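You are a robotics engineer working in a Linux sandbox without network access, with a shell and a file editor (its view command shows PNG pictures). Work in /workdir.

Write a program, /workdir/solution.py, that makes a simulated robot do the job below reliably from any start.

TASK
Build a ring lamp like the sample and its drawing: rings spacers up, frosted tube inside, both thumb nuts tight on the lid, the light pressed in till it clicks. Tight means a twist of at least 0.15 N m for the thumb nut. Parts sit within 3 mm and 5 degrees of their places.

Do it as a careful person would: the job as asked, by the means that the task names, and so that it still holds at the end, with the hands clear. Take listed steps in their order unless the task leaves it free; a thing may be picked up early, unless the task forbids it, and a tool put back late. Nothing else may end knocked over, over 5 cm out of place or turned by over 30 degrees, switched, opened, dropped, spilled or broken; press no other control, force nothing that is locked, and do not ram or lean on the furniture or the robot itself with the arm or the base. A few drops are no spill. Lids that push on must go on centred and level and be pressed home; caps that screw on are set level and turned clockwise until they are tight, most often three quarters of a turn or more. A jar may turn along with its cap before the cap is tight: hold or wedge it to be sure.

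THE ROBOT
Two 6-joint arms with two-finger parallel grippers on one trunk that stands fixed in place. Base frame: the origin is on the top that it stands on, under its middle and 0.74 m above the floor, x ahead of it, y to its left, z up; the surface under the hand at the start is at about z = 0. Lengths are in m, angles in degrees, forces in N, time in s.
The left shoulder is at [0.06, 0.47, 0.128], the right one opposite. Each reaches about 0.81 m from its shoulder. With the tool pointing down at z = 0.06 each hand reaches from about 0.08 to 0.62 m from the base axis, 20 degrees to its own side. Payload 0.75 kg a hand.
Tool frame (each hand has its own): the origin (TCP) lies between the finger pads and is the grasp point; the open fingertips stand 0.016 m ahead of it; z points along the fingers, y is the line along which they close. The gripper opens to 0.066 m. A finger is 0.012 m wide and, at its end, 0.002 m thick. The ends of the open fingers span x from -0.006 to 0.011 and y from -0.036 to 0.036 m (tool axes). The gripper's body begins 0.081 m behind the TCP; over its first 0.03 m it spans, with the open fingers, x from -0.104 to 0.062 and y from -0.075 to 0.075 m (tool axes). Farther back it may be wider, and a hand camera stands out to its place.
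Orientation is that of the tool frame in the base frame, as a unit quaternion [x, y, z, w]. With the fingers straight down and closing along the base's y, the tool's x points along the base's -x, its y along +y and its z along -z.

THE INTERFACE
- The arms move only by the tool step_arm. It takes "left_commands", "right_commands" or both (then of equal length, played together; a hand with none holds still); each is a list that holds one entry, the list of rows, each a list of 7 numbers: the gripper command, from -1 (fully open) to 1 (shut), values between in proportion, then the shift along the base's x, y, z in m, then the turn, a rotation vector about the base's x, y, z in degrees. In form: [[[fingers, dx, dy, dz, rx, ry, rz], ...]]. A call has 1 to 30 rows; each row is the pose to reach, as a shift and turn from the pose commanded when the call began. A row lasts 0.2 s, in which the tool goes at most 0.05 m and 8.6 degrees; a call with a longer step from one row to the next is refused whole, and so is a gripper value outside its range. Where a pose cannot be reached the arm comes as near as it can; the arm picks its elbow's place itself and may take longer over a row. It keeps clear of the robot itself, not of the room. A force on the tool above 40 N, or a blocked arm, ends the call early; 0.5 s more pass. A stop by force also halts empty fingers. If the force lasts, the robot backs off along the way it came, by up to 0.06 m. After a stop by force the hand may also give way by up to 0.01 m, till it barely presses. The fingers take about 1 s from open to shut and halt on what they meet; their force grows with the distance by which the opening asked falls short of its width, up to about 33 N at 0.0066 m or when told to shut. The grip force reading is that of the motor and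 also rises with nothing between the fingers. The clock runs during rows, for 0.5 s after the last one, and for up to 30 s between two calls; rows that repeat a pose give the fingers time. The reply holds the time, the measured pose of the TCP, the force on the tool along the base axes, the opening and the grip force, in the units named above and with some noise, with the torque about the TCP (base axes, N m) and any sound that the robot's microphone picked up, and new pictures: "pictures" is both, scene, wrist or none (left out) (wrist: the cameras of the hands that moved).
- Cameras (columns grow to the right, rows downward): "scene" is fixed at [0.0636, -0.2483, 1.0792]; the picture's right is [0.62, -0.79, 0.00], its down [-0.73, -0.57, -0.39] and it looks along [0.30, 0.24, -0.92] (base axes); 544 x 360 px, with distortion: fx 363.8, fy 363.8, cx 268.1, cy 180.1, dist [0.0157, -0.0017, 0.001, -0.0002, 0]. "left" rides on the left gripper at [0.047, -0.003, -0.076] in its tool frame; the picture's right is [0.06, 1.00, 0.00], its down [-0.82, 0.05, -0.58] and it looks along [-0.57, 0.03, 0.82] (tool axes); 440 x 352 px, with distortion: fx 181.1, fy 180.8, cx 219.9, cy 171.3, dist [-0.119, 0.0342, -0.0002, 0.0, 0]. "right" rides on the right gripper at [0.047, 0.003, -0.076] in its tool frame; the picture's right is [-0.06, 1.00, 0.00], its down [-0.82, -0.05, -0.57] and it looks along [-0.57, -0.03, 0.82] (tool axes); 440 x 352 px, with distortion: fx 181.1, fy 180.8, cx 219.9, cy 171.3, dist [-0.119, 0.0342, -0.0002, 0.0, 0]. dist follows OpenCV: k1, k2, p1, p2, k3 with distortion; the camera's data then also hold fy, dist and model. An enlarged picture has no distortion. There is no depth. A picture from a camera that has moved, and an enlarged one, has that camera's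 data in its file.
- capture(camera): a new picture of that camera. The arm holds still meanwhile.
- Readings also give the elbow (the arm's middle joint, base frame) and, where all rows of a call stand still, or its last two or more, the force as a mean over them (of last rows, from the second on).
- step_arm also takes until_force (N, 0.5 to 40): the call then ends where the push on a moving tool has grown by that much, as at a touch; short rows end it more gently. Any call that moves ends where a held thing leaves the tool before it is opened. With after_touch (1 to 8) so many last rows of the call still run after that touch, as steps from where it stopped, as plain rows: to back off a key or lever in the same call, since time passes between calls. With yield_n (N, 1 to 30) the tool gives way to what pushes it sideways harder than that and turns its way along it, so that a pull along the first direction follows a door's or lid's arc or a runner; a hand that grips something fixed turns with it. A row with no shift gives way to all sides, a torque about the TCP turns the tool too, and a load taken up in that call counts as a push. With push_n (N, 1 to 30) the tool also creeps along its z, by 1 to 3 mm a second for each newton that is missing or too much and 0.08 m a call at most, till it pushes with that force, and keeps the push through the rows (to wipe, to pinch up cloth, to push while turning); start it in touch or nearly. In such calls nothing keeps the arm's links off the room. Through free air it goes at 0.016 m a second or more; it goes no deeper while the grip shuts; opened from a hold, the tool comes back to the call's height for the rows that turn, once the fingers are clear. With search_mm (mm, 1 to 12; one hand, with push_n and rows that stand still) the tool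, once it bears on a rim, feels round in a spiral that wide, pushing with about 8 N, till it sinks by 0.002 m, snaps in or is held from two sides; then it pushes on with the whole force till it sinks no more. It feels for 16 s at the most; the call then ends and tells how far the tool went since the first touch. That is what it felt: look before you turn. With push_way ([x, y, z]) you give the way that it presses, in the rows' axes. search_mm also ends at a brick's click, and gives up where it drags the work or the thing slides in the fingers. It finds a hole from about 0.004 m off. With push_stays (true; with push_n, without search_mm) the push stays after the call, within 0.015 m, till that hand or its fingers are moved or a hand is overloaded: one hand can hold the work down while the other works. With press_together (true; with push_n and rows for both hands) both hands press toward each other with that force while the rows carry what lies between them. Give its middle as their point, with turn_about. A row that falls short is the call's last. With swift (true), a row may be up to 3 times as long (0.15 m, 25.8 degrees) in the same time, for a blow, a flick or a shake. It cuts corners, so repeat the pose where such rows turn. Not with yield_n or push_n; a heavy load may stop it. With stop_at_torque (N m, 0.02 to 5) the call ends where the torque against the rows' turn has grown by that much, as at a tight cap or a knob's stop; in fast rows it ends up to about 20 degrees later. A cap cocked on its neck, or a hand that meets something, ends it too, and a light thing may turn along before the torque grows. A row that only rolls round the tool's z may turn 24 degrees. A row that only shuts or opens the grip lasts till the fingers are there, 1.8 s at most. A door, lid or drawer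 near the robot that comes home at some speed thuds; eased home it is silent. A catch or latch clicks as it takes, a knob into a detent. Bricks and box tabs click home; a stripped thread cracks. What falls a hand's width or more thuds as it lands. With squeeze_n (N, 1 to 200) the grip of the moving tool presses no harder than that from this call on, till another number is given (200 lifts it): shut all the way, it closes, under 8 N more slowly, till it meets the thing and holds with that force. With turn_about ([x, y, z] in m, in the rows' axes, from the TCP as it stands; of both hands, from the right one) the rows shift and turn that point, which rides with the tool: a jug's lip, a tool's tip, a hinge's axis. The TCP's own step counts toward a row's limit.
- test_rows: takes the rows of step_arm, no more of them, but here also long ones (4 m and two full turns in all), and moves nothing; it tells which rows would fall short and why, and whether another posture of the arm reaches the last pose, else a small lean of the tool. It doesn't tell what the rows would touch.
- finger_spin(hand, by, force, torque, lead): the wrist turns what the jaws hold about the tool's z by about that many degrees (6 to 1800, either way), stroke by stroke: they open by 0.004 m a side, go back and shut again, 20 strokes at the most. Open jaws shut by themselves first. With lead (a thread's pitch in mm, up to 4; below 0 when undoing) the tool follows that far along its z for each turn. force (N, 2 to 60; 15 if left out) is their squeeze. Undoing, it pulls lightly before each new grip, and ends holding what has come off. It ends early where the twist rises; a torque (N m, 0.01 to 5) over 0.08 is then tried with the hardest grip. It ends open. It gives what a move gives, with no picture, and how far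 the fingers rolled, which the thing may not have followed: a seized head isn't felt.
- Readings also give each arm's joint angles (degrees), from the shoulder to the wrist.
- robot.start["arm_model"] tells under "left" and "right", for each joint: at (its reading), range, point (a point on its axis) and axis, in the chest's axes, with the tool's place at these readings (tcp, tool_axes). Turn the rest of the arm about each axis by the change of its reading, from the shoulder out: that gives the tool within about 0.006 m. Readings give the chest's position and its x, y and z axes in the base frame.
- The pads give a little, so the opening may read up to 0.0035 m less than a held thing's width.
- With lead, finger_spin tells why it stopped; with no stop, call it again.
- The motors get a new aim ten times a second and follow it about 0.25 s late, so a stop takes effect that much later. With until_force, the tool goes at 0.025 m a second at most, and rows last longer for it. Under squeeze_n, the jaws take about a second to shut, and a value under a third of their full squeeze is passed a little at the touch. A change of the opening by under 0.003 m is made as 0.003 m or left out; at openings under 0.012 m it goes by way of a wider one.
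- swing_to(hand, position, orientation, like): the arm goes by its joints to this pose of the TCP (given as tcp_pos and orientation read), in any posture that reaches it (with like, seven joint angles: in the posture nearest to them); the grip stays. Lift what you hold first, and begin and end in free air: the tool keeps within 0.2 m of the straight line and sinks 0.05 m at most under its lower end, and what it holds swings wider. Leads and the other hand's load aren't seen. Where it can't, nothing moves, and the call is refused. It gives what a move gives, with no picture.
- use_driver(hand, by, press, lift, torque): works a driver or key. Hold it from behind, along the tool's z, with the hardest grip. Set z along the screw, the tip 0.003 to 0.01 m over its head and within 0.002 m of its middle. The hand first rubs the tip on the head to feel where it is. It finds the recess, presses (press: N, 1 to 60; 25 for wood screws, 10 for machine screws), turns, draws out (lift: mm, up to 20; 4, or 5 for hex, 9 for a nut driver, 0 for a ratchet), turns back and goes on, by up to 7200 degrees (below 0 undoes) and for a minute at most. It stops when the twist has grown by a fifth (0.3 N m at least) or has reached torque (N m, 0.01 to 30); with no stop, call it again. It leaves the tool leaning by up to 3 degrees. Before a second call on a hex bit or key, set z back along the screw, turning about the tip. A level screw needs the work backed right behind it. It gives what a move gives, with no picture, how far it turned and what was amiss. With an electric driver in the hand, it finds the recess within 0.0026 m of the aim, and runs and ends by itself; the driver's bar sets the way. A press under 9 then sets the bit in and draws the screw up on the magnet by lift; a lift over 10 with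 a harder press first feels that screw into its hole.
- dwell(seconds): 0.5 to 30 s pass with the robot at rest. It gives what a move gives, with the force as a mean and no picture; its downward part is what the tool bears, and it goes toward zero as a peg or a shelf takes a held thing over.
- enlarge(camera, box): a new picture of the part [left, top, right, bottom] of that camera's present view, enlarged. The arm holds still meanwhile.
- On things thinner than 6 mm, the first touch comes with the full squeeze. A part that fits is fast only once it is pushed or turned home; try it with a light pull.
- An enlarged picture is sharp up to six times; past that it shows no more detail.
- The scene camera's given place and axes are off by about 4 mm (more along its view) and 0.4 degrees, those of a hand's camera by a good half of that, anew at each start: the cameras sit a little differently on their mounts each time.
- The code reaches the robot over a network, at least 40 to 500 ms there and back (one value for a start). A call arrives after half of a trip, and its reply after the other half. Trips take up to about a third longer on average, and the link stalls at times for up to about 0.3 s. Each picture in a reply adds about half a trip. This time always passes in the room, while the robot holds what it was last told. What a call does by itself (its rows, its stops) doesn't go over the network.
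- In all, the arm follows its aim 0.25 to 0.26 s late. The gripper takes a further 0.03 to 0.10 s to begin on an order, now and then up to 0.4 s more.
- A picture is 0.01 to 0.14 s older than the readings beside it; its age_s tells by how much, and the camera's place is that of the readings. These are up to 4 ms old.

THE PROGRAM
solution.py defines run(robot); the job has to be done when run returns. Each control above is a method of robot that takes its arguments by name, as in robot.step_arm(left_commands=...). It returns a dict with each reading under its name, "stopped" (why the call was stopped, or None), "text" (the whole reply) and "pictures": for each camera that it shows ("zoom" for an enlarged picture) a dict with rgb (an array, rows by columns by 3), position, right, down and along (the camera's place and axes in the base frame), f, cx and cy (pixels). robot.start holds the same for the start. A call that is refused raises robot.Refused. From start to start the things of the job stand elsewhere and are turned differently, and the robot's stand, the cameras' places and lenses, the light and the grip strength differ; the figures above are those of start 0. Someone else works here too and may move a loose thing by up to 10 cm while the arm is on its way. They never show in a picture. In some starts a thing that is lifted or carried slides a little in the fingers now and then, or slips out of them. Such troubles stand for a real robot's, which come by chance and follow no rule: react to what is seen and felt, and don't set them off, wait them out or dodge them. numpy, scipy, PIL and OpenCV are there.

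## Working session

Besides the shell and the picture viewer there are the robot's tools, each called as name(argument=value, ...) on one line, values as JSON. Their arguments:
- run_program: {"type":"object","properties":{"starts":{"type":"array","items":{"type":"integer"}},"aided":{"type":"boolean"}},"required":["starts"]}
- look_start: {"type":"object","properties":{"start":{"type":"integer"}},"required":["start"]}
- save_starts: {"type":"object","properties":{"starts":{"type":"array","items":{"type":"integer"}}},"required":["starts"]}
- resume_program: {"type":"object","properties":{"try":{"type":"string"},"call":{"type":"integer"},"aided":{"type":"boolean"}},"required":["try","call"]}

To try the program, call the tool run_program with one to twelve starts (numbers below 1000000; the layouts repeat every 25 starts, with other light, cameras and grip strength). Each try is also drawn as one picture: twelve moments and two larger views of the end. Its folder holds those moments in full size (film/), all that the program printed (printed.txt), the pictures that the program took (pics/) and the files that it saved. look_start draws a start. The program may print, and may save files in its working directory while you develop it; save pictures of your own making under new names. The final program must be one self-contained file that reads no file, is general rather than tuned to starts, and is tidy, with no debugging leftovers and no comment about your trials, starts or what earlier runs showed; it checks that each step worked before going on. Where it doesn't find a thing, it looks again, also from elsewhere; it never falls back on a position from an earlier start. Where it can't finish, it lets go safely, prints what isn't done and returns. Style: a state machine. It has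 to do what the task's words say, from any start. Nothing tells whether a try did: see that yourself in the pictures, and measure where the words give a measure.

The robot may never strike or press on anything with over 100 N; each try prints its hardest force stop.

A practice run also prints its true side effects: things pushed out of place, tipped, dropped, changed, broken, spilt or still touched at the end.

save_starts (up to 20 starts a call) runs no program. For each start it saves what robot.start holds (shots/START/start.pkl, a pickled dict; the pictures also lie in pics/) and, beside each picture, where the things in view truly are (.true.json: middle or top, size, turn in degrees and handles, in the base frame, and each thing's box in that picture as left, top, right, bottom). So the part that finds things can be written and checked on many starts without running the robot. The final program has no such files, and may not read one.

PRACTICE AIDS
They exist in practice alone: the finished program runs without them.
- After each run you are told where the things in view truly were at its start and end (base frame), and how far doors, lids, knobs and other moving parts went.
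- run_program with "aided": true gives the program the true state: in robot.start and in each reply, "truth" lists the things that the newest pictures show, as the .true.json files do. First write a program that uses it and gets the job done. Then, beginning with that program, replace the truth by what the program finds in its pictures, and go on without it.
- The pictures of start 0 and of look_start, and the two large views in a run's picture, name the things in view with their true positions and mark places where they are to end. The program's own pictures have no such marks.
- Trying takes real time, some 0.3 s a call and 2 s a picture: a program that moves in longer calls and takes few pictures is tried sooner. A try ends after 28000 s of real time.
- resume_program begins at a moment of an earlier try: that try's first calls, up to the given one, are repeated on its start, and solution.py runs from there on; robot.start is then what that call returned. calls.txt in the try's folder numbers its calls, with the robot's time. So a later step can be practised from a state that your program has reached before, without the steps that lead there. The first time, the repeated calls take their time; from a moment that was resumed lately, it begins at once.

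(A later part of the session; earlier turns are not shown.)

```bash
cd /workdir; cat src/p1_base.py src/p2_vision.py
```

```text
"""Builds the ring lamp: eight rings, the tube, the lid, two thumb nuts and the light.

The hands lie degrees away from where their motors read them, so the program
first learns each arm's errors from the rings on the mat. After that every
part is found, picked up, measured in the hand and set in place by sight.
Lengths are in metres; angles are in radians unless a name says otherwise.
"""
import itertools
from collections import Counter
from contextlib import suppress
from dataclasses import dataclass, field

import cv2
import numpy as np
from scipy import ndimage
from scipy.linalg import block_diag
from scipy.spatial import ConvexHull, cKDTree
from scipy.spatial.transform import Rotation

# The parts.
RING_RADIUS = {"small": 0.04685, "medium": 0.05382, "large": 0.0608, "widest": 0.0678}
PLATE_RADIUS = {**RING_RADIUS, "lid": 0.04685}
RING_ORDER = ["small", "medium", "large", "widest", "widest", "large", "medium", "small"]
RING_BORE, LID_BORE = 0.02585, 0.01375
PLATE_THICKNESS, RING_PITCH = 0.009, 0.014
SPACER_WIDTH, SPACER_OFFSET = 0.008, 0.0265
HOLE_RADIUS, ROD_RADIUS, ROD_OFFSET = 0.0033, 0.003, 0.036
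BASE_RADIUS, BASE_TOP, ROD_LENGTH = 0.05585, 0.026, 0.130
TUBE_RADIUS, TUBE_BORE, TUBE_LENGTH = 0.0239, 0.0215, 0.110
NUT_RADIUS, NUT_COLLAR, NUT_BODY, NUT_HEIGHT = 0.0118, 0.007, 0.012, 0.016
LIGHT_RADIUS, LIGHT_SPOT, LIGHT_HEAD, LIGHT_HEIGHT = 0.018, 0.007, 0.020, 0.036
RADIUS = {**PLATE_RADIUS, "base": BASE_RADIUS, "tube": TUBE_RADIUS, "nut": NUT_RADIUS, "light": LIGHT_RADIUS}
HEIGHT = {**dict.fromkeys(PLATE_RADIUS, PLATE_THICKNESS),
          "base": BASE_TOP, "tube": TUBE_LENGTH, "nut": NUT_HEIGHT, "light": LIGHT_HEIGHT}
# The small round parts as sets of cylinders: the radius, and how far below the top each begins and ends.
DRUMS = {"tube": [(TUBE_RADIUS, 0, TUBE_LENGTH)],
         "nut": [(NUT_RADIUS, 0, NUT_BODY), (NUT_COLLAR, NUT_BODY, NUT_HEIGHT), (ROD_RADIUS, 0, NUT_HEIGHT)],
         "light": [(LIGHT_RADIUS, 0, LIGHT_HEAD), (LID_BORE, LIGHT_HEAD, LIGHT_HEIGHT), (LIGHT_SPOT, 0, 0.001)]}
# The ways in which they come to rest: the tilt in degrees, and the height of the middle.
RESTS = {kind: [(0, HEIGHT[kind] / 2), (90, RADIUS[kind])] for kind in DRUMS}
RESTS["nut"] += [(180, NUT_HEIGHT / 2), (40, 0.0106)]
RESTS["light"] += [(180, LIGHT_HEIGHT / 2)]

# The robot.
HANDS = ("left", "right")
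JOINTS = [0, 1, 3, 4, 5, 6]
FULL_OPENING, FINGERTIP, PAD_MIDDLE, WRIST = 0.066, 0.016, 0.0025, 0.2
UP = np.array([0.0, 0.0, 1.0])
DOWN = np.diag([-1.0, 1.0, -1.0])
DEG = np.pi / 180


# ------------------------------------------------------------------ geometry

def turn(vector):
    return cv2.Rodrigues(np.asarray(vector, float))[0]


def turn_vector(matrix):
    return Rotation.from_matrix(matrix).as_rotvec()


def cross(a, b):
    return a[..., [1, 2, 0]] * b[..., [2, 0, 1]] - a[..., [2, 0, 1]] * b[..., [1, 2, 0]]


def unit(vectors):
    return vectors / (np.linalg.norm(vectors, axis=-1, keepdims=True) + 1e-12)


def heading(angle):
    return np.array([np.cos(angle), np.sin(angle), 0.0])


class Pose:
    """A place and a set of axes."""

    def __init__(self, p=(0, 0, 0), R=None):
        self.p = np.array(p, float)
        self.R = np.eye(3) if R is None else R

    def __matmul__(self, other):
        return Pose(self.p + self.R @ other.p, self.R @ other.R)

    def inverse(self):
        return Pose(-self.R.T @ self.p, self.R.T)

    def place(self, points):
        return np.asarray(points) @ self.R.T + self.p

    def shifted(self, shift):
        return Pose(self.p + shift, self.R)

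    def nudged(self, twist):
        return Pose(self.p + twist[:3], turn(twist[3:6]) @ self.R)

    def twist_to(self, other):
        return np.r_[other.p - self.p, turn_vector(other.R @ self.R.T)]

    @property
    def yaw(self):
        return np.arctan2(self.R[1, 0], self.R[0, 0])

    @property
    def tilt(self):
        return np.arccos(np.clip(abs(self.R[2, 2]), 0, 1))

    @property
    def upright(self):
        return self.R[2, 2] > 0.8


def level(x, y, z, yaw=0.0):
    return Pose((x, y, z), turn(yaw * UP))


def underside(kind):
    """The pose of a part's lower end in the axes of its top, and the other way round. The light's is its head's."""
    return Pose(-(LIGHT_HEAD if kind == "light" else HEIGHT[kind]) * UP, turn((np.pi, 0, 0)))


def apart(a, b):
    """The level distance between two points."""
    return np.hypot(a[0] - b[0], a[1] - b[1])


# ---------------------------------------------------------------- kinematics

class Chain:
    """One arm's kinematics: as its motors read it, and as it really stands."""

    OFFSET, GAIN, FLEX = slice(0, 6), slice(6, 12), slice(12, 18)
    FOOT, MOUNT, BLOOM = slice(18, 24), slice(24, 30), 30
    SPREAD = np.r_[np.array([2, 1, 1, 4, 2, 4]) * DEG, np.full(6, 0.002),
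                   np.array([0.01, 0.03, 0.12, 0.3, 0.3, 0.3]) * DEG,
                   0.005, 0.005, 0.002, 0.5 * DEG, 0.5 * DEG, 0.01 * DEG,
                   np.full(3, 0.0025), np.full(3, 0.3 * DEG), 0.5]
    MARGINS = np.array([(3, -3), (3, -3), (20, -3), (3, -3), (3, -3), (3, -3)]) * DEG
    LINK_MASS = np.array([0.8, 0.32, 0.41, 0.115, 0.6])

    def __init__(self, start, hand):
        model, chest = start["arm_model"][hand], np.array(start["chest position"])
        self.home = np.array(model["at"])[JOINTS] * DEG
        self.limits = np.array(model["range"])[JOINTS] * DEG
        self.points = np.array(model["point"])[JOINTS] + chest
        self.axes = unit(np.array(model["axis"])[JOINTS])
        self.tool = Pose(model["tcp"] + chest,
                         Rotation.from_matrix(np.transpose(model["tool_axes"])).as_matrix())
        picture = start["pictures"][hand]
        axes = Rotation.from_matrix(np.transpose([picture["right"], picture["down"], picture["along"]]))
        self.mount = read_pose(start, hand).inverse() @ Pose(picture["position"], axes.as_matrix())
        self.shoulder = self.points[1]
        self.errors = np.zeros(len(self.SPREAD))

    def frames(self, q):
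        """The tool's pose, and a point on each joint's axis with its direction."""
        R, t = np.eye(3), np.zeros(3)
        points, axes = np.empty((6, 3)), np.empty((6, 3))
        for i in range(6):
            points[i], axes[i] = R @ self.points[i] + t, R @ self.axes[i]
            R = R @ turn(self.axes[i] * (q[i] - self.home[i]))
            t = points[i] - R @ self.points[i]
        return Pose(t, R) @ self.tool, points, axes

    def nominal(self, q):
        return self.frames(q)[0]

    def jacobian(self, q):
        tool, points, axes = self.frames(q)
        return np.vstack([cross(axes, tool.p - points).T, axes.T])

    def load(self, q):
        """The torque of the arm's own weight on each joint."""
        tool, at, axes = self.frames(q)
        centres = np.array([0.3 * at[1] + 0.7 * at[2], 0.65 * at[2] + 0.35 * at[4],
                            0.18 * at[2] + 0.82 * at[4], tool.place((0, 0, -0.154)),
                            tool.place((-0.022, 0, -0.105))])
        levers = cross(centres[None] - at[:, None], -9.81 * UP)
        carried = np.triu(np.ones((6, 6)))[:, 1:] * self.LINK_MASS
        return np.einsum("jk,jkd,jd->j", carried, levers, axes)

    def actual(self, q, errors=None, load=None):
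        e = self.errors if errors is None else errors
        load = self.load(q) if load is None else load
        tool = self.nominal(q + e[self.OFFSET] + e[self.GAIN] * (q - self.home) + e[self.FLEX] * load)
        return Pose(self.shoulder).nudged(e[self.FOOT]) @ tool.shifted(-self.shoulder)

    def lens(self, errors=None):
        """The hand camera's real pose on the tool."""
        return self.mount.nudged((self.errors if errors is None else errors)[self.MOUNT])

    def solve(self, target, seed, forward=None, bounded=True):
        """Joint angles that bring the tool to the target or near it, and how far off it stays."""
        forward = forward or self.actual
        weight = np.array([1, 1, 1, 0.2, 0.2, 0.2])
        low, high = (self.limits + bounded * self.MARGINS).T
        q = np.array(seed, float)
        for _ in range(25):
            miss = forward(q).twist_to(target) * weight
            if np.linalg.norm(miss) < 1e-5:
                break
            J = self.jacobian(q) * weight[:, None]
            step = np.linalg.solve(J.T @ J + 1e-6 * np.eye(6), J.T @ miss)
            q = np.clip(q + step * min(1, 0.5 / np.abs(step).max()), low, high)
        return q, np.linalg.norm(miss)

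    def first_guess(self, target):
        """Rough elbow-up joint angles for a pose of the tool."""
        wrist = target.place((0, 0, -WRIST)) - self.shoulder
        q = np.array([self.axes[0][2] * np.arctan2(wrist[1], wrist[0]), 0, 1.4, 0, 1.6, 0])
        tool, _, axes = self.frames(q)
        q[5] = np.arctan2(axes[5] @ cross(tool.R[:, 1], target.R[:, 1]), tool.R[:, 1] @ target.R[:, 1])
        return q

    def joints_for(self, target):
        """The elbow-up joint angles for a target, or None where it is out of reach."""
        if not 0.2 < np.linalg.norm(target.place((0, 0, -WRIST)) - self.shoulder) < 0.61:
            return None
        q, miss = self.solve(target, self.first_guess(target))
        return q if miss < 1e-4 else None


def read_pose(reply, hand):
    return Pose(reply[f"{hand}_tcp_pos"], Rotation.from_quat(reply[f"{hand}_orientation"]).as_matrix())
# ------------------------------------------------------------------ pictures

MAT_COLOUR = np.array([0.835, 1.0, 0.78])


def loft(*sections):
    """The corners of a convex body, from sections given as (z, x span, y span)."""
    return np.array([(x, y, z) for z, xs, ys in sections for x in xs for y in ys])


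FINGER_PARTS = [loft((0.0175, (-0.007, 0.007), (-0.001, 0.003)), (-0.06, (-0.022, 0.0235), (0.001, 0.026))),
                loft((-0.045, (-0.02, 0.026), (0.018, 0.045)), (-0.07, (-0.02, 0.026), (0.001, 0.045)))]


def white_balance(rgb):
    """Gains for the three colours that give the mat its usual hue."""
    pixels = cv2.blur(rgb, (3, 3)).reshape(-1, 3).astype(float)
    mat = pixels[(pixels[:, 1] > pixels[:, 0] + 5) & (pixels[:, 1] > np.maximum(pixels[:, 2], 45))]
    if len(mat) < 2000:
        return np.ones(3)
    return MAT_COLOUR / np.median(mat / mat[:, 1:2], axis=0)


def ramp(values, low, high):
    return np.clip((values - low) / (high - low), 0, 1)


class View:
    """A picture with its lens, the pose it was taken from and what its colours suggest."""

    def __init__(self, picture, pose, gains):
        self.pose = pose
        self.focal = np.array([picture["f"], picture.get("fy", picture["f"])])
        self.centre = np.array([picture["cx"], picture["cy"]]) - 0.5
        self.distortion = np.array(picture.get("dist", np.zeros(5)), float)
        self.rgb = (picture["rgb"] * gains).astype(np.float32)
        self.size = np.array(self.rgb.shape[1::-1])
        self.clear = np.ones(self.rgb.shape[:2], np.float32)
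        self.bloom = 0.0
        self.layers = {}

    def layer(self, name):
        if name not in self.layers:
            r, g, b = cv2.split(cv2.GaussianBlur(self.rgb, (0, 0), 0.6))
            warm, blue = np.log((r + 4) / (g + 4)), np.log((b + 4) / (g + 4))
            green = ramp(-warm, 0.04, 0.11) * ramp(-blue, 0.04, 0.11) * ramp(blue, -0.6, -0.45)
            glow = r - 0.4 * g - 0.4 * b
            self.layers[name] = {
                "glow": lambda: glow,
                "colour": lambda: np.array([r, g, b]),
                "blue": lambda: b,
                "dark": lambda: -g,
                "rim": lambda: ramp(b / np.maximum(cv2.morphologyEx(b, cv2.MORPH_OPEN, np.ones((7, 7))), 8), 1.05, 1.2)
                * ramp(blue, -0.33, -0.23) * (1 - green),
                "wood": lambda: ramp(warm - blue, 0.3, 0.45) * ramp(warm, -0.04, 0.03) * ramp(r, 45, 65) * ramp(
                    glow / np.maximum(cv2.dilate(glow, np.ones((5, 5))), 1), 0.35, 0.6),
                "mat": lambda: green,
                "brass": lambda: ramp(warm, -0.06, 0.0) * ramp(r, 50, 70) * np.maximum(
                    ramp(-blue, 0.4, 0.6), ramp(r, 215, 240)),
                "grey": lambda: (1 - green) * ramp(blue, -0.3, -0.2),
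                "spot": lambda: ramp(r / np.maximum(cv2.morphologyEx(r, cv2.MORPH_OPEN, self.probe()), 8), 1.2, 1.45),
            }[name]().astype(np.float32)
        return self.layers[name]

    def probe(self):
        """A patch somewhat wider than the pale spot on the light."""
        width = int(np.clip(0.02 * self.focal[0] / max(self.pose.p[2] - LIGHT_HEIGHT, 0.05), 5, 60)) | 1
        return np.ones((width, width), np.uint8)

    def project(self, points, pose=None):
        pose = pose or self.pose
        local = (np.asarray(points) - pose.p) @ pose.R
        flat = local[..., :2] / np.maximum(local[..., 2:], 0.2 * np.linalg.norm(local, axis=-1, keepdims=True))
        r2 = (flat ** 2).sum(-1, keepdims=True)
        k1, k2, p1, p2, k3 = self.distortion
        skew = 2 * flat.prod(-1, keepdims=True) * (p1, p2) + (r2 + 2 * flat ** 2) * (p2, p1)
        return (flat * (1 + r2 * (k1 + r2 * (k2 + r2 * k3))) + skew) * self.focal + self.centre

    def rays(self, pixels):
        matrix = np.array([[self.focal[0], 0, self.centre[0]], [0, self.focal[1], self.centre[1]], [0, 0, 1]])
        flat = cv2.undistortPoints(np.asarray(pixels, float).reshape(-1, 1, 2), matrix, self.distortion)[:, 0]
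        return np.c_[flat, np.ones(len(flat))]

    def sample(self, image, pixels):
        return ndimage.map_coordinates(image, np.moveaxis(pixels[..., ::-1], -1, 0), order=1)

    def shows(self, point):
        """Whether a point lies in the clear part of the picture and is seen from well above."""
        return unit(self.pose.p - point)[2] > 0.5 and self.sample(self.clear, self.project([point]))[0] > 0.5

    def coarseness(self, point):
        """A measure of how much of a level surface one pixel covers at a point."""
        return self.pose.p[2] / unit(self.pose.p - point)[2] ** 2

    def hide(self, points):
        """Leave out the part of the picture that a convex thing covers."""
        hull = cv2.convexHull(np.clip(self.project(points), -9999, 9999).astype(np.int32))
        cv2.fillConvexPoly(self.clear, hull, 0.0)

    def hide_fingers(self, tool, opening):
        for part, side in itertools.product(FINGER_PARTS, (-1, 1)):
            self.hide(tool.place((part + (0, opening / 2, 0)) * (1, side, 1)))

    def trace(self, outline, pose, reach):
        """Find the picture's edges within so many pixels of an outline."""
        found = [self.trace_curve(curve, pose, layer, reach) for layer, curve in outline.items()]
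        return Edges(*map(np.concatenate, zip(*found)))

    def trace_curve(self, curve, pose, layer, reach):
        """Seek across a curve for where the layer falls off outward, or the colour changes in any way."""
        points, outward, along = pose.place(curve[0]), curve[1] @ pose.R.T, curve[2] @ pose.R.T
        pixels = self.project(points)
        normals = unit((self.project(points + 1e-4 * along) - pixels)[:, ::-1] * (1, -1))
< truncated lines 338-480 >
... spread, reach=0.004):
    """Move a pose until its outline lies on the pictures' edges.

    spread tells how far it may go along and about the base axes; reach, how far
    from the outline the first edges are sought. The outline may be a function of
    the camera's place in the thing's own axes. Each of several views may be a little off by itself.
    """
    start, slack = pose, np.zeros((len(views), 3))
    spread = np.r_[spread, 0.3, np.full(slack.size, 0.001 if len(views) > 1 else 1e-6)]
    for narrowing in (1, 0.6, 0.3, 0.15, 0.05, 0.05):
        traced = []
        for view, shift in zip(views, slack):
            width = max(2.0, narrowing * reach * view.focal[0] / np.linalg.norm(view.pose.p - pose.p))
            shape = outline(pose.inverse().place(view.pose.p)) if callable(outline) else outline
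            traced.append((view, shift, view.trace(shape, pose.shifted(shift), width), width))
        scale = np.array([0.25 * width for _, _, edges, width in traced for _ in edges.points])
        if len(scale) < 8:
            return Fit(pose, 0.0, 0)
        misses, J = jacobian_of(lambda x: np.concatenate(
            [e.misses(v, pose.nudged(x).shifted(shift)) + v.bloom + x[6] for v, shift, e, _ in traced]), 7)
        J = np.c_[J, block_diag(*np.split(J[:, :3], np.cumsum([len(e.points) for _, _, e, _ in traced])[:-1]))]
        moved, step = np.r_[start.twist_to(pose), 0, slack.ravel()], np.zeros(len(spread))
        for _ in range(5):
            weights = 1 / (1 + ((misses + J @ step) / scale) ** 2) ** 2 / scale ** 2
            step = -np.linalg.solve((J.T * weights) @ J + np.diag(spread ** -2),
                                    (J.T * weights) @ misses + moved / spread ** 2)
        pose, slack = pose.nudged(step), slack + step[7:].reshape(-1, 3)
    good = int((np.abs(misses + J @ step) < 0.8).sum())
    return Fit(pose, good / max(1, sum(e.seen.sum() for _, _, e, _ in traced)), good)


def seek(views, outline, pose, spread, radius, step=0.002):
    """Like fit_pose, for a thing that may lie this far off: it starts from places all round, the nearest first."""
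    best = Fit(pose, 0.0, 0)
    for k in range(int((radius / step) ** 2) + 1):
        fit = fit_pose(views, outline, pose @ Pose(step * np.sqrt(k) * heading(2.4 * k)), spread, 2 * step)
        best = max(best, fit, key=lambda f: f.count)
        if best.share > 0.65:
            break
    return best


FLAT = np.array([0.02, 0.02, 1e-6, 1e-6, 1e-6, 1e-6])
FLAT_TURNING = np.array([0.02, 0.02, 1e-6, 1e-6, 1e-6, 0.2])
UPRIGHT = np.array([0.02, 0.02, 0.02, 1e-6, 1e-6, 1e-6])
FREE = np.array([0.02, 0.02, 0.02, 0.2, 0.2, 0.2])


def hole_yaw(views, pose):
    """The turn of a plate about its own axis that puts its rod holes on two dark spots."""
    angles = np.arange(-90, 90) * DEG
    ring = np.stack([ROD_OFFSET * np.c_[np.cos(angles + a), np.sin(angles + a), 0 * angles] for a in (0, np.pi)])
    spot, around = circle(0.55 * HOLE_RADIUS, 8)[0], circle(1.7 * HOLE_RADIUS, 12)[0]
    total, weight = np.zeros((2, 180)), np.full((2, 180), 1e-6)
    for view in views:
        inner, outer = (view.project(pose.place(ring[:, :, None] + s)) for s in (spot, around))
        seen = view.sample(view.clear, outer).min(-1) > 0.9
        face = np.percentile(view.sample(view.layer("glow"), outer), 25, axis=-1)
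        total += seen * (1 - np.percentile(view.sample(view.layer("glow"), inner), 80, axis=-1)
                         / np.maximum(face, 20)) * (face > 20)
        weight += seen
    score = ndimage.gaussian_filter1d((total / weight).sum(0), 1.5, mode="wrap")
    return angles[np.argmax(score)]


def shows_spacers(view, pose):
    edges = view.trace({"colour": SPACERS}, pose, 1.0)
    return len(edges.points) >= 0.17 * edges.seen.sum()


def rod_yaw(views, pose):
    """The turn of the base that puts its rods on two dark lines."""
    def darkness(angle):
        turned, drops = pose @ level(0, 0, 0, angle), []
        for view in views:
            points, inward, _ = rod_sides(turned.inverse().place(view.pose.p))
            beside, on = (view.project(turned.place(points + k * ROD_RADIUS * inward)) for k in (-0.8, 1))
            drops.append((view.sample(view.layer("glow"), beside) - view.sample(view.layer("glow"), on))
                         * (view.sample(view.clear, on) > 0.9))
        return np.concatenate(drops).sum()

    return max(np.arange(0, 180, 2) * DEG, key=darkness)


# ----------------------------------------------------------------- detection

CELL = 0.002
AREA, NEAR_AREA = (0.04, 0.70, -0.66, 0.68), (0.06, 0.53, -0.59, 0.59)


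def plate_zones(kind, top=PLATE_THICKNESS):
    inner, outer = bore_of(kind), PLATE_RADIUS[kind]
    return [("wood", False, top, 0, inner - 0.004), ("wood", True, top, inner + 0.002, inner + 0.008),
            ("wood", True, top, outer - 0.006, outer - 0.002), ("wood", False, top, outer + 0.002, outer + 0.006)]


# Each kind is a set of bands round its middle: (layer, expected there, height, inner radius, outer radius).
# The first band lies on the thing's top.
PATTERNS = {kind: plate_zones(kind) for kind in PLATE_RADIUS}
PATTERNS["base"] = [("wood", True, BASE_TOP, 0, 0.022), ("wood", True, BASE_TOP, 0.044, 0.053),
                    ("wood", False, BASE_TOP, 0.059, 0.065)]
PATTERNS["nut"] = [("brass", True, NUT_HEIGHT, 0.005, 0.0095), ("brass", False, NUT_HEIGHT, 0.016, 0.021),
                   ("mat", True, NUT_HEIGHT, 0.022, 0.03)]
PATTERNS["light"] = [("grey", True, LIGHT_HEIGHT, 0, 0.015), ("spot", True, LIGHT_HEIGHT, 0, 0.004),
                     ("spot", False, LIGHT_HEIGHT, 0.01, 0.014), ("mat", True, LIGHT_HEIGHT, 0.026, 0.036)]
PATTERNS["tube"] = [("rim", True, TUBE_LENGTH, 0.0217, 0.0237), ("rim", False, TUBE_LENGTH, 0, 0.017),
                    ("grey", True, 0.09, 0, 0.018), ("grey", True, 0.03, 0, 0.018)]

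# What is left of that where a part has fallen and may lie any way.
FALLEN_PATTERNS = {**{kind: plate_zones(kind, RING_PITCH) for kind in PLATE_RADIUS},
                   "nut": [("brass", True, 0.011, 0, 0.006), ("brass", False, 0.011, 0.018, 0.024)],
                   "light": [("grey", True, 0.018, 0, 0.013), ("grey", False, 0.018, 0.028, 0.034)],
                   "tube": [("grey", True, TUBE_RADIUS, 0, 0.02), ("grey", False, TUBE_RADIUS, 0.058, 0.064)]}


def band(inner, outer):
    half = int(outer / CELL) + 1
    radius = np.hypot(*np.mgrid[-half:half + 1, -half:half + 1]) * CELL
    kernel = ((radius >= inner) & (radius <= outer)).astype(np.float32)
    return kernel / kernel.sum()


def top_view(views, layer, height, area):
    """A layer of the pictures laid on a level plane, and how well each cell was seen."""
    x, y = np.meshgrid(np.arange(area[0], area[1], CELL), np.arange(area[2], area[3], CELL), indexing="ij")
    cells = np.stack([x, y, np.full_like(x, height)], -1)
    total, weight = np.zeros(x.shape, np.float32), np.zeros(x.shape, np.float32)
    for view in views:
        pixels = view.project(cells).astype(np.float32)
        steep = unit(view.pose.p - cells)[..., 2]
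        seen = cv2.remap(view.clear, pixels, None, cv2.INTER_LINEAR) * ramp(steep, 0.5, 1.0) ** 2
        total += seen * cv2.remap(view.layer(layer), pixels, None, cv2.INTER_LINEAR)
        weight += seen
    return total / np.maximum(weight, 1e-6), (weight > 0.003).astype(np.float32)


def detect(views, kinds, area=AREA, least=0.6, patterns=PATTERNS):
    """The things of these kinds in the pictures, best first, as (score, kind, pose of the top)."""
    maps, found = {}, []
    for kind in kinds:
        scores = []
        for layer, expected, height, inner, outer in patterns[kind]:
            if (layer, height) not in maps:
                maps[layer, height] = top_view(views, layer, height, area)
            image, seen = maps[layer, height]
            cover = cv2.filter2D(seen, -1, band(inner, outer), borderType=cv2.BORDER_CONSTANT)
            mean = cv2.filter2D(image * seen, -1, band(inner, outer), borderType=cv2.BORDER_CONSTANT)
            mean /= np.maximum(cover, 1e-3)
            scores.append((mean if expected else 1 - mean) * (cover > 0.55))
        score = 0.7 * np.min(scores, axis=0) + 0.3 * np.mean(scores, axis=0)
        for i, j in np.argwhere((score > least) & (score == ndimage.maximum_filter(score, 9))):
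            top = level(area[0] + i * CELL, area[2] + j * CELL, patterns[kind][0][2])
            found.append((float(score[i, j]), kind, top))
    kept = []
    for candidate in sorted(found, key=lambda c: -c[0]):
        if all(apart(candidate[2].p, other[2].p) > 0.022 for other in kept):
            kept.append(candidate)
    return kept


def blob_middle(views, kind, point):
    """The middle of the patch of a fallen part's colour that lies near a point."""
    layer, _, height, _, _ = FALLEN_PATTERNS[kind][0]
    for _ in range(4):
        area = around(point, np.hypot(RADIUS[kind], HEIGHT[kind] / 2))
        point = area[::2] + CELL * np.array(ndimage.center_of_mass(top_view(views, layer, height, area)[0] ** 2 + 1e-6))
    return point


def around(point, radius):
    return point[0] - radius, point[0] + radius, point[1] - radius, point[1] + radius


# --------------------------------------------------------------- calibration

def levelled(view):
    """The camera's pose, tipped so that the rings' bores come out round and of the right size."""
    mask = (view.layer("wood") > 0.5).astype(np.uint8)
    contours, family = cv2.findContours(mask, cv2.RETR_CCOMP, cv2.CHAIN_APPROX_NONE)
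    bores = [c[:, 0] for c, f in zip(contours, family[0] if contours else []) if f[3] >= 0 and len(c) > 40]
    bores = [view.rays(c[::len(c) // 20]) for c in bores if view.sample(view.clear, c).min() > 0.9]

    def score(pose):
        total = 0.0
        for rays in bores:
            rays = rays @ pose.R.T
            if unit(rays)[:, 2].max() > -0.4:
                continue
            points = rays[:, :2] / rays[:, 2:] * (PLATE_THICKNESS - pose.p[2])
            middle = np.linalg.lstsq(np.c_[2 * points, np.ones(len(points))], (points ** 2).sum(1), rcond=None)[0]
            misfit = np.mean((np.linalg.norm(points - middle[:2], axis=1) - RING_BORE - 0.0005) ** 2)
            total += 1 / (1 + misfit / 0.0012 ** 2)
        return total

    best = view.pose
    for step, span in ((3 * DEG, 4), (DEG, 2), (0.3 * DEG, 2)):
        tips = itertools.product(np.arange(-span, span + 1) * step, repeat=2)
        best = max((best.nudged(np.array([0, 0, 0, a, b, 0])) for a, b in tips), key=score)
    return best


@dataclass
class Sighting:
    """A calibration picture: whose it is, the joint readings, and the edges of each landmark in it."""
    chain: Chain
    q: np.ndarray
    view: View
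    edges: dict


def adjust(chains, sightings, landmarks, tolerance):
    """One step of fitting the arms' errors and the landmarks' places to all edges at once."""
    size = len(Chain.SPREAD)
    spread = np.r_[np.tile(Chain.SPREAD, len(chains)), np.full(2 * len(landmarks), 0.1)]
    H = np.diag(spread ** -2)
    g = np.r_[np.concatenate([c.errors for c in chains]), np.zeros(2 * len(landmarks))] / spread ** 2
    slack = np.diag(np.repeat([0.0002, 0.03 * DEG], 3) ** -2)
    for s in sightings:
        chain, load = s.chain, s.chain.load(s.q)
        camera = chain.actual(s.q) @ chain.lens()
        _, motion = jacobian_of(lambda e: camera.twist_to(
            chain.actual(s.q, chain.errors + e, load) @ chain.lens(chain.errors + e)), size)
        first = size * chains.index(chain)
        local_H, local_g = np.zeros((len(g) + 6,) * 2), np.zeros(len(g) + 6)
        for index, edges in s.edges.items():
            misses, J = jacobian_of(lambda x: edges.misses(s.view, landmarks[index][1], camera.nudged(x)), 6)
            misses = misses + chain.errors[Chain.BLOOM]
            rows = np.zeros((len(misses), len(local_g)))
            rows[:, first:first + size], rows[:, first + Chain.BLOOM], rows[:, -6:] = J @ motion, 1, J
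            column = size * len(chains) + 2 * index
            rows[:, column:column + 2] = -J[:, :2]
            weights = 1 / (1 + (misses / tolerance) ** 2) ** 2 / tolerance ** 2
            local_H += (rows.T * weights) @ rows
            local_g += (rows.T * weights) @ misses
        give = local_H[:-6, -6:] @ np.linalg.inv(local_H[-6:, -6:] + slack)
        H += local_H[:-6, :-6] - give @ local_H[-6:, :-6]
        g += local_g[:-6] - give @ local_g[-6:]
    step = -np.linalg.solve(H * np.outer(spread, spread), g * spread) * spread
    for k, chain in enumerate(chains):
        chain.errors = chain.errors + step[k * size:(k + 1) * size]
    for index, (_, pose) in enumerate(landmarks):
        pose.p[:2] += step[size * len(chains) + 2 * index:][:2]
    for s in sightings:
        s.view.pose, s.view.bloom = s.chain.actual(s.q) @ s.chain.lens(), s.chain.errors[Chain.BLOOM]


def calibrate(chains, sightings):
    """Learn the arms' errors from pictures of the rings. Returns the share of edges that then fit."""
    bore = {"glow": circle(RING_BORE, 48, hole=True)}
    for rough in (True, False):
        landmarks = []
        for s in sightings:
            s.edges = {}
            if rough:
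                s.view.pose = levelled(s.view)
            for _, kind, pose in detect([s.view], RING_RADIUS, around(s.view.pose.p, 0.4), 0.75):
                outline = bore if rough else plate_outline(kind)
                fit = fit_pose([s.view], outline, pose, FLAT)
                near = [i for i, (k, p) in enumerate(landmarks)
                        if apart(p.p, fit.pose.p) < (0.08 if k == kind else 0.045)]
                if fit.count > 20:
                    landmarks += [] if near else [(kind, fit.pose)]
                    s.edges[near[0] if near else len(landmarks) - 1] = s.view.trace(outline, fit.pose, 3)
        for tolerance in (40, 20, 10, 5, 3, 2, 1):
            adjust(chains, sightings, landmarks, tolerance)
    return refine(chains, sightings)


def refine(chains, sightings):
    """Improve a rough calibration with all rings in all pictures."""
    landmarks = [(kind, pose) for _, kind, pose in detect([s.view for s in sightings], PLATE_RADIUS, least=0.75)]
    for reach, tolerance in ((4, 1.5), (3, 0.7), (2, 0.4), (2, 0.4)):
        for s in sightings:
            s.edges = {i: s.view.trace(plate_outline(kind), pose, reach)
                       for i, (kind, pose) in enumerate(landmarks) if unit(s.view.pose.p - pose.p)[2] > 0.55}
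            s.edges = {i: e for i, e in s.edges.items() if len(e.points) > 30}
        adjust(chains, sightings, landmarks, tolerance)
    shares = []
    for chain in chains:
        misses = [e.misses(s.view, landmarks[i][1]) + s.view.bloom
                  for s in sightings if s.chain is chain for i, e in s.edges.items()]
        shares.append(np.mean(np.abs(np.concatenate(misses)) < 0.5) if len(misses) > 8 else 0.0)
    return min(shares)
```

```bash
cd /workdir; sed -n 108,262p src/p2_vision.py
```

```text
    def trace_curve(self, curve, pose, layer, reach):
        """Seek across a curve for where the layer falls off outward, or the colour changes in any way."""
        points, outward, along = pose.place(curve[0]), curve[1] @ pose.R.T, curve[2] @ pose.R.T
        pixels = self.project(points)
        normals = unit((self.project(points + 1e-4 * along) - pixels)[:, ::-1] * (1, -1))
        normals *= np.sign(((self.project(points + 1e-4 * outward) - pixels) * normals).sum(1))[:, None]
        steps = np.arange(-np.ceil(reach) - 1.5, np.ceil(reach) + 1.6, 0.5)
        lines = pixels[:, None] + normals[:, None] * steps[:, None]
        profile = np.array([self.sample(plane, lines) for plane in self.layer(layer).reshape(-1, *self.clear.shape)])
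        drop, steps = profile[..., :-4] - profile[..., 4:], steps[2:-2]
        drop = np.linalg.norm(drop, axis=0) if layer == "colour" else drop[0]
        best = 1 + np.argmax((drop * np.exp(-0.3 * (steps / reach) ** 2))[:, 1:-1], axis=1)
        before, peak, after = (drop[np.arange(len(best)), best + k] for k in (-1, 0, 1))
        offsets = steps[best] + 0.25 * np.clip((after - before) / np.maximum(2 * peak - before - after, 1e-6), -2, 2)
        seen = self.sample(self.clear, lines).min(axis=1) > 0.9
        found = seen & (peak > 9) & (peak >= np.maximum(before, after))
        return curve[0][found], (pixels + normals * offsets[:, None])[found], normals[found], seen


@dataclass
class Edges:
    """Points of an outline, and the picture's edges that were found for them."""
    points: np.ndarray
    pixels: np.ndarray
    normals: np.ndarray
    seen: np.ndarray

    def misses(self, view, pose, camera=None):
        return ((view.project(pose.place(self.points), camera) - self.pixels) * self.normals).sum(1)


# ------------------------------------------------------------------ outlines
# An outline names, for each layer of a picture, the curves that show in it.

def circle(radius, count, centre=(0, 0, 0), hole=False):
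    """A curve: points, the way out of the material at each, and the edge's direction."""
    angles = np.arange(count) * 2 * np.pi / count
    out = np.c_[np.cos(angles), np.sin(angles), np.zeros(count)]
    return np.array([centre + radius * out, -out if hole else out, cross(UP, out)])


def joined(*curves):
    return np.concatenate(curves, axis=1)


def moved(curve, shift):
    return np.array([curve[0] + shift, curve[1], curve[2]])


def bore_of(kind):
    return LID_BORE if kind == "lid" else RING_BORE


def plate_outline(kind, holes=False):
    """The upper face of a ring or the lid. Its rod holes lie on the x axis."""
    curves = [circle(PLATE_RADIUS[kind], 72), circle(bore_of(kind), 48, hole=True)]
    if holes:
        curves += [circle(HOLE_RADIUS, 16, (side * ROD_OFFSET, 0, 0), hole=True) for side in (-1, 1)]
    return {"glow": joined(*curves)}


def rod_sides(camera, floor=0.0, inner=-1.0, outer=BASE_RADIUS, rods=(-1, 1)):
    """The rods' sides, as far as a camera sees them against the plate at the height floor above the base."""
    heights = np.arange(floor + 0.003, ROD_LENGTH - 0.001, 0.0015)
    curves = [np.zeros((3, 0, 3))]
    for rod, side in itertools.product(rods, (-1, 1)):
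        axis = heights[:, None] * UP + (rod * ROD_OFFSET, 0, 0)
        across = side * unit(cross(UP, axis - camera))
        points = axis + 1.1 * ROD_RADIUS * across
        behind = camera + (points - camera) * (camera[2] - floor) / np.maximum(camera[2] - points[:, 2:], 1e-3)
        radius = np.hypot(behind[:, 0], behind[:, 1])
        backed = (radius > inner + 0.004) & (radius < outer - 0.004)
        curves.append(np.array([points, -across, 0 * points + UP])[:, backed])
    return joined(*curves)


def base_outline(camera):
    return {"glow": joined(circle(BASE_RADIUS, 72), rod_sides(camera))}


def drum_sides(camera, radius, height):
    """The two lines at which a camera sees the side of a cylinder end. Its top lies at the origin."""
    if np.hypot(*camera[:2]) <= radius:
        return np.zeros((3, 0, 3))
    depths = np.linspace(0.1, 0.9, int(height / min(0.003, radius / 2)))[:, None] * height * UP
    spread = np.arccos(radius / np.hypot(*camera[:2]))
    outs = [heading(np.arctan2(camera[1], camera[0]) + side * spread) for side in (-1, 1)]
    return joined(*[[radius * out - depths, 0 * depths + out, 0 * depths + UP] for out in outs])


def drum_border(camera, radius, height, count=48, foot=True):
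    """What a camera above it sees of the border of a cylinder whose top lies at the origin."""
    rim = circle(radius, count)
    far = ((camera - rim[0]) * rim[1]).sum(1) < 0
    return joined(rim[:, far], moved(rim[:, ~far & foot], -height * UP), drum_sides(camera, radius, height))


def body_outline(kind):
    """All edges of a small round part that show, from whichever side it is seen."""
    rims = [circle(radius, 32, -depth * UP) for radius, *ends in DRUMS[kind] for depth in ends]

    def outline(camera):
        curve = joined(*rims, *[moved(drum_sides(camera, radius, bottom - top), -top * UP)
                                for radius, top, bottom in DRUMS[kind]])
        x, y, z = (curve[0] + unit(camera - curve[0]) * np.linspace(0, 0.03, 25)[:, None, None]).T
        hidden = [(np.hypot(x, y) < radius - 0.0002) & (-z > top + 0.0002) & (-z < bottom - 0.0002)
                  for radius, top, bottom in DRUMS[kind]]
        return {"colour": curve[:, ~np.any(hidden, axis=(0, 2))]}

    return outline


def tube_outline(camera):
    return {"blue": joined(drum_border(camera, TUBE_RADIUS, TUBE_LENGTH), TUBE_END)}


def light_head(camera):
    return moved(drum_border(camera + 0.001 * UP, LIGHT_RADIUS, LIGHT_HEAD - 0.001), -0.001 * UP)


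LIGHT_FACE = circle(LIGHT_SPOT, 32, hole=True)
TUBE_END = circle(TUBE_BORE, 48, hole=True)
SPACERS = joined(*[moved(side, (x, y, RING_PITCH - PLATE_THICKNESS) + along * side[2])
                   for side in [circle(SPACER_WIDTH / 2, 4)] for along in (-0.002, 0, 0.002)
                   for x, y in itertools.product((-SPACER_OFFSET, SPACER_OFFSET), repeat=2)])
ROD_END = circle(ROD_RADIUS - 0.001, 24)
NUT_FACE = joined(circle(NUT_RADIUS, 48), circle(ROD_RADIUS, 24, hole=True))
NUT_BACK = joined(circle(NUT_RADIUS, 48, (NUT_BODY - NUT_HEIGHT) * UP), circle(NUT_COLLAR, 24), circle(ROD_RADIUS, 24))
OUTLINES = {**{kind: plate_outline(kind, holes=True) for kind in PLATE_RADIUS},
            "base": base_outline, "tube": tube_outline, "nut": {"colour": NUT_FACE},
            "light": lambda camera: {"dark": joined(light_head(camera), LIGHT_FACE)}}
# In the drawing's shade the light is no darker than the mat.
BENCH_OUTLINES = {**OUTLINES, "light": lambda camera: {"colour": light_head(camera), "dark": LIGHT_FACE}}


def jacobian_of(function, count, step=1e-6):
    base = function(np.zeros(count))
    return base, np.transpose([(function(step * e) - base) / step for e in np.eye(count)])


@dataclass
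class Fit:
    pose: Pose
    share: float
    count: int


def fit_pose(views, outline, pose, spread, reach=0.004):
    """Move a pose until its outline lies on the pictures' edges.

    spread tells how far it may go along and about the base axes; reach, how far
    from the outline the first edges are sought. The outline may be a function of
    the camera's place in the thing's own axes. Each of several views may be a little off by itself.
    """
```

```bash
cd /workdir; cat src/p3_arm.py
```

```text
# -------------------------------------------------------------------- motion

SAFE_HEIGHT, TURNING_X, FAR_X = 0.2, 0.41, 0.51


class Setback(Exception):
    """A step did not go as it should."""


def eased(count):
    """Shares of a way, from rest to rest."""
    return (1 - np.cos(np.pi * np.arange(1, count + 1) / count)) / 2


class Arm:
    """Moves one arm to real poses, allowing for its errors and its sag."""

    SAG = np.array([0, 0.17, 0.17, 0.2, 0.2, 0]) * DEG

    def __init__(self, robot, hand):
        self.robot, self.hand = robot, hand
        self.side = 1 if hand == "left" else -1
        self.chain = Chain(robot.start, hand)
        self.gains = white_balance(robot.start["pictures"][hand]["rgb"])
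        self.grip = -1.0
        self.snapped = False
        self.read(robot.start)
        self.goal = self.q
        self.aim = self.aim_for(self.q)

    def read(self, reply):
        rough = np.array(reply[f"{self.hand}_joint angles"])[JOINTS] * DEG
        self.q = self.chain.solve(read_pose(reply, self.hand), rough, self.chain.nominal, False)[0]
        self.opening = reply[f"{self.hand}_gripper_width"]
        self.moment = np.array(reply[f"{self.hand}_moment"])
        self.force = np.array(reply[f"{self.hand}_wrist_force"])  # dev
        self.snapped |= any(sound in str(reply.get("heard")) for sound in ("snap", "click"))
        self.reply = reply

    @property
    def tool(self):
        return self.chain.actual(self.q)

    def station(self, x, y, z, yaw=0, roll=0, pitch=0):
        """A pose of the tool on this arm's own side, with its angles in degrees."""
        turns = turn((0, pitch * DEG, 0)) @ turn((roll * self.side * DEG, 0, 0)) @ turn(yaw * self.side * DEG * UP)
        return Pose((x, y * self.side, z), turns @ DOWN)

    def joints(self, target):
        q = self.chain.joints_for(target)
        if q is None:
            raise Setback(f"a place is out of the {self.hand} arm's reach")
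        return q

    def aim_for(self, q):
        """The pose to command so that the arm sags to these joint angles."""
        return self.chain.nominal(q - self.SAG * self.chain.load(q))

    def play(self, aims, **options):
        """Command these poses one after another."""
        aims = list(aims)
        while aims:
            rows, origin = [], self.aim
            while aims and len(rows) < 30 and np.linalg.norm(origin.twist_to(self.aim)[3:]) < 150 * DEG:
                step = self.aim.twist_to(aims[0])
                excess = max(np.linalg.norm(step[:3]) / 0.048, np.linalg.norm(step[3:]) / (8.4 * DEG))
                self.aim = aims.pop(0) if excess <= 1 else self.aim.nudged(step / np.ceil(excess))
                twist = origin.twist_to(self.aim)
                rows.append([float(v) for v in (self.grip, *twist[:3], *twist[3:] / DEG)])
            chosen = {name: value for name, value in options.items() if name != "pictures" or not aims}
            self.read(self.robot.step_arm(**{f"{self.hand}_commands": [rows]}, **chosen))
            if self.reply["stopped"]:
                self.goal, self.aim = self.q, self.aim_for(self.q)
                note("stop", self.reply["stopped"])  # dev
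                raise Setback(f"the {self.hand} arm stopped: {self.reply['stopped']}")

    def way_to(self, target, speed, start):
        """Joint angles, one set for each row, that take the tool straight to a target."""
        first, end = self.chain.actual(start), self.joints(target)
        rows = max(np.linalg.norm(target.p - first.p) / (0.2 * speed), np.abs(end - start).max() / (5 * DEG))
        way = []
        for share in eased(int(rows) + 2) if rows > 0.02 else [1]:
            q = start + share * (end - start)
            pose = Pose(first.p + share * (target.p - first.p), self.chain.actual(q).R)
            way.append(self.chain.solve(pose, q)[0])
        return way

    def move(self, *targets, speed=0.15, rest=1, **options):
        way = [self.goal]
        for target in targets:
            way += self.way_to(target, speed, way[-1])
        self.goal = way[-1]
        self.play([self.aim_for(q) for q in way[1:] + rest * way[-1:]], **options)

    def travel(self, *targets, **options):
        """Move high over the bench, and turn only well in front of the drawing and the sample."""
        ends = (self.chain.actual(self.goal), targets[0])
        self.move(*[Pose((TURNING_X, *end.p[1:]), end.R) for end in ends if end.p[0] > TURNING_X], *targets, **options)

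    def settle(self, target, tolerance, tries=5):
        """Correct the aim until the tool stands at the target."""
        for _ in range(tries):
            miss = self.tool.twist_to(target)
            if max(np.hypot(*miss[:2]), abs(miss[2]), 0.08 * np.hypot(*miss[3:5])) < tolerance:
                break
            self.play([self.aim.nudged(0.8 * miss)] * 2)

    def slide(self, shift, step=0.004, rest=1, **options):
        """Shift the present aim along a straight line."""
        count = int(np.linalg.norm(shift) / step) + 1
        start, first, aims = self.goal, self.chain.actual(self.goal), []
        for share in np.arange(1, count + 1) / count:
            self.goal = self.chain.solve(first.shifted(share * np.array(shift)), self.goal, bounded=False)[0]
            aims.append(self.aim.nudged(self.aim_for(start).twist_to(self.aim_for(self.goal))))
        self.play(aims + rest * aims[-1:], **options)

    def rise(self, height):
        """Go straight up to this height, where the tool is lower. From under the drawing it backs out first."""
        if self.tool.p[0] > FAR_X:
            self.slide(-0.07 * self.tool.R[:, 2])
        if self.tool.p[2] < height:
            self.slide((height + 0.005 - min(self.tool.p[2], self.chain.actual(self.goal).p[2])) * UP, step=0.008)

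    def roll(self, angle, **options):
        """Roll the wrist to this angle, counted clockwise. Returns the twist that it then feels against the roll."""
        start, axis = self.goal, self.chain.frames(self.q)[2][5]
        self.goal = end = np.r_[start[:5], angle * np.sign(axis @ self.tool.R[:, 2])]
        way = np.linspace(start, end, int(abs(end[5] - start[5]) / (8 * DEG)) + 2)
        self.play([self.aim_for(q) for q in [*way[1:], end, end]], **options)
        return np.sign(start[5] - end[5]) * axis @ self.moment

    def swing(self, goal):
        """Go to joint angles by an absolute command, which also tells what the arm's present aim is."""
        aim = self.aim_for(goal)
        self.read(self.robot.swing_to(
            hand=self.hand, position=aim.p.tolist(), orientation=Rotation.from_matrix(aim.R).as_quat().tolist(),
            like=np.insert(goal / DEG, 2, 0).tolist()))
        self.goal, self.aim = goal, aim

    def ask_opening(self, opening):
        """Set the opening that the fingers take with the next move."""
        self.grip = float(np.clip(1 - 2 * opening / FULL_OPENING, -1, 1))

    def set_fingers(self, opening, rows=6, **options):
        self.ask_opening(opening)
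        self.play([self.aim] * rows, **options)

    def ease(self, opening, **options):
        """Set the fingers, with the arm at ease where it stands."""
        self.ask_opening(opening)
        self.goal = self.q
        self.play([self.aim_for(self.q)] * 5, **options)

    def view(self):
        """The picture that came with the last reply."""
        view = View(self.reply["pictures"][self.hand], self.tool @ self.chain.lens(), self.gains)
        view.bloom, view.tool, view.q = self.chain.errors[Chain.BLOOM], self.tool, self.q
        view.hide_fingers(view.tool, self.opening)
        return view

    def look_from(self, *poses):
        self.travel(*poses, rest=3, pictures="wrist")
        return self.view()
```

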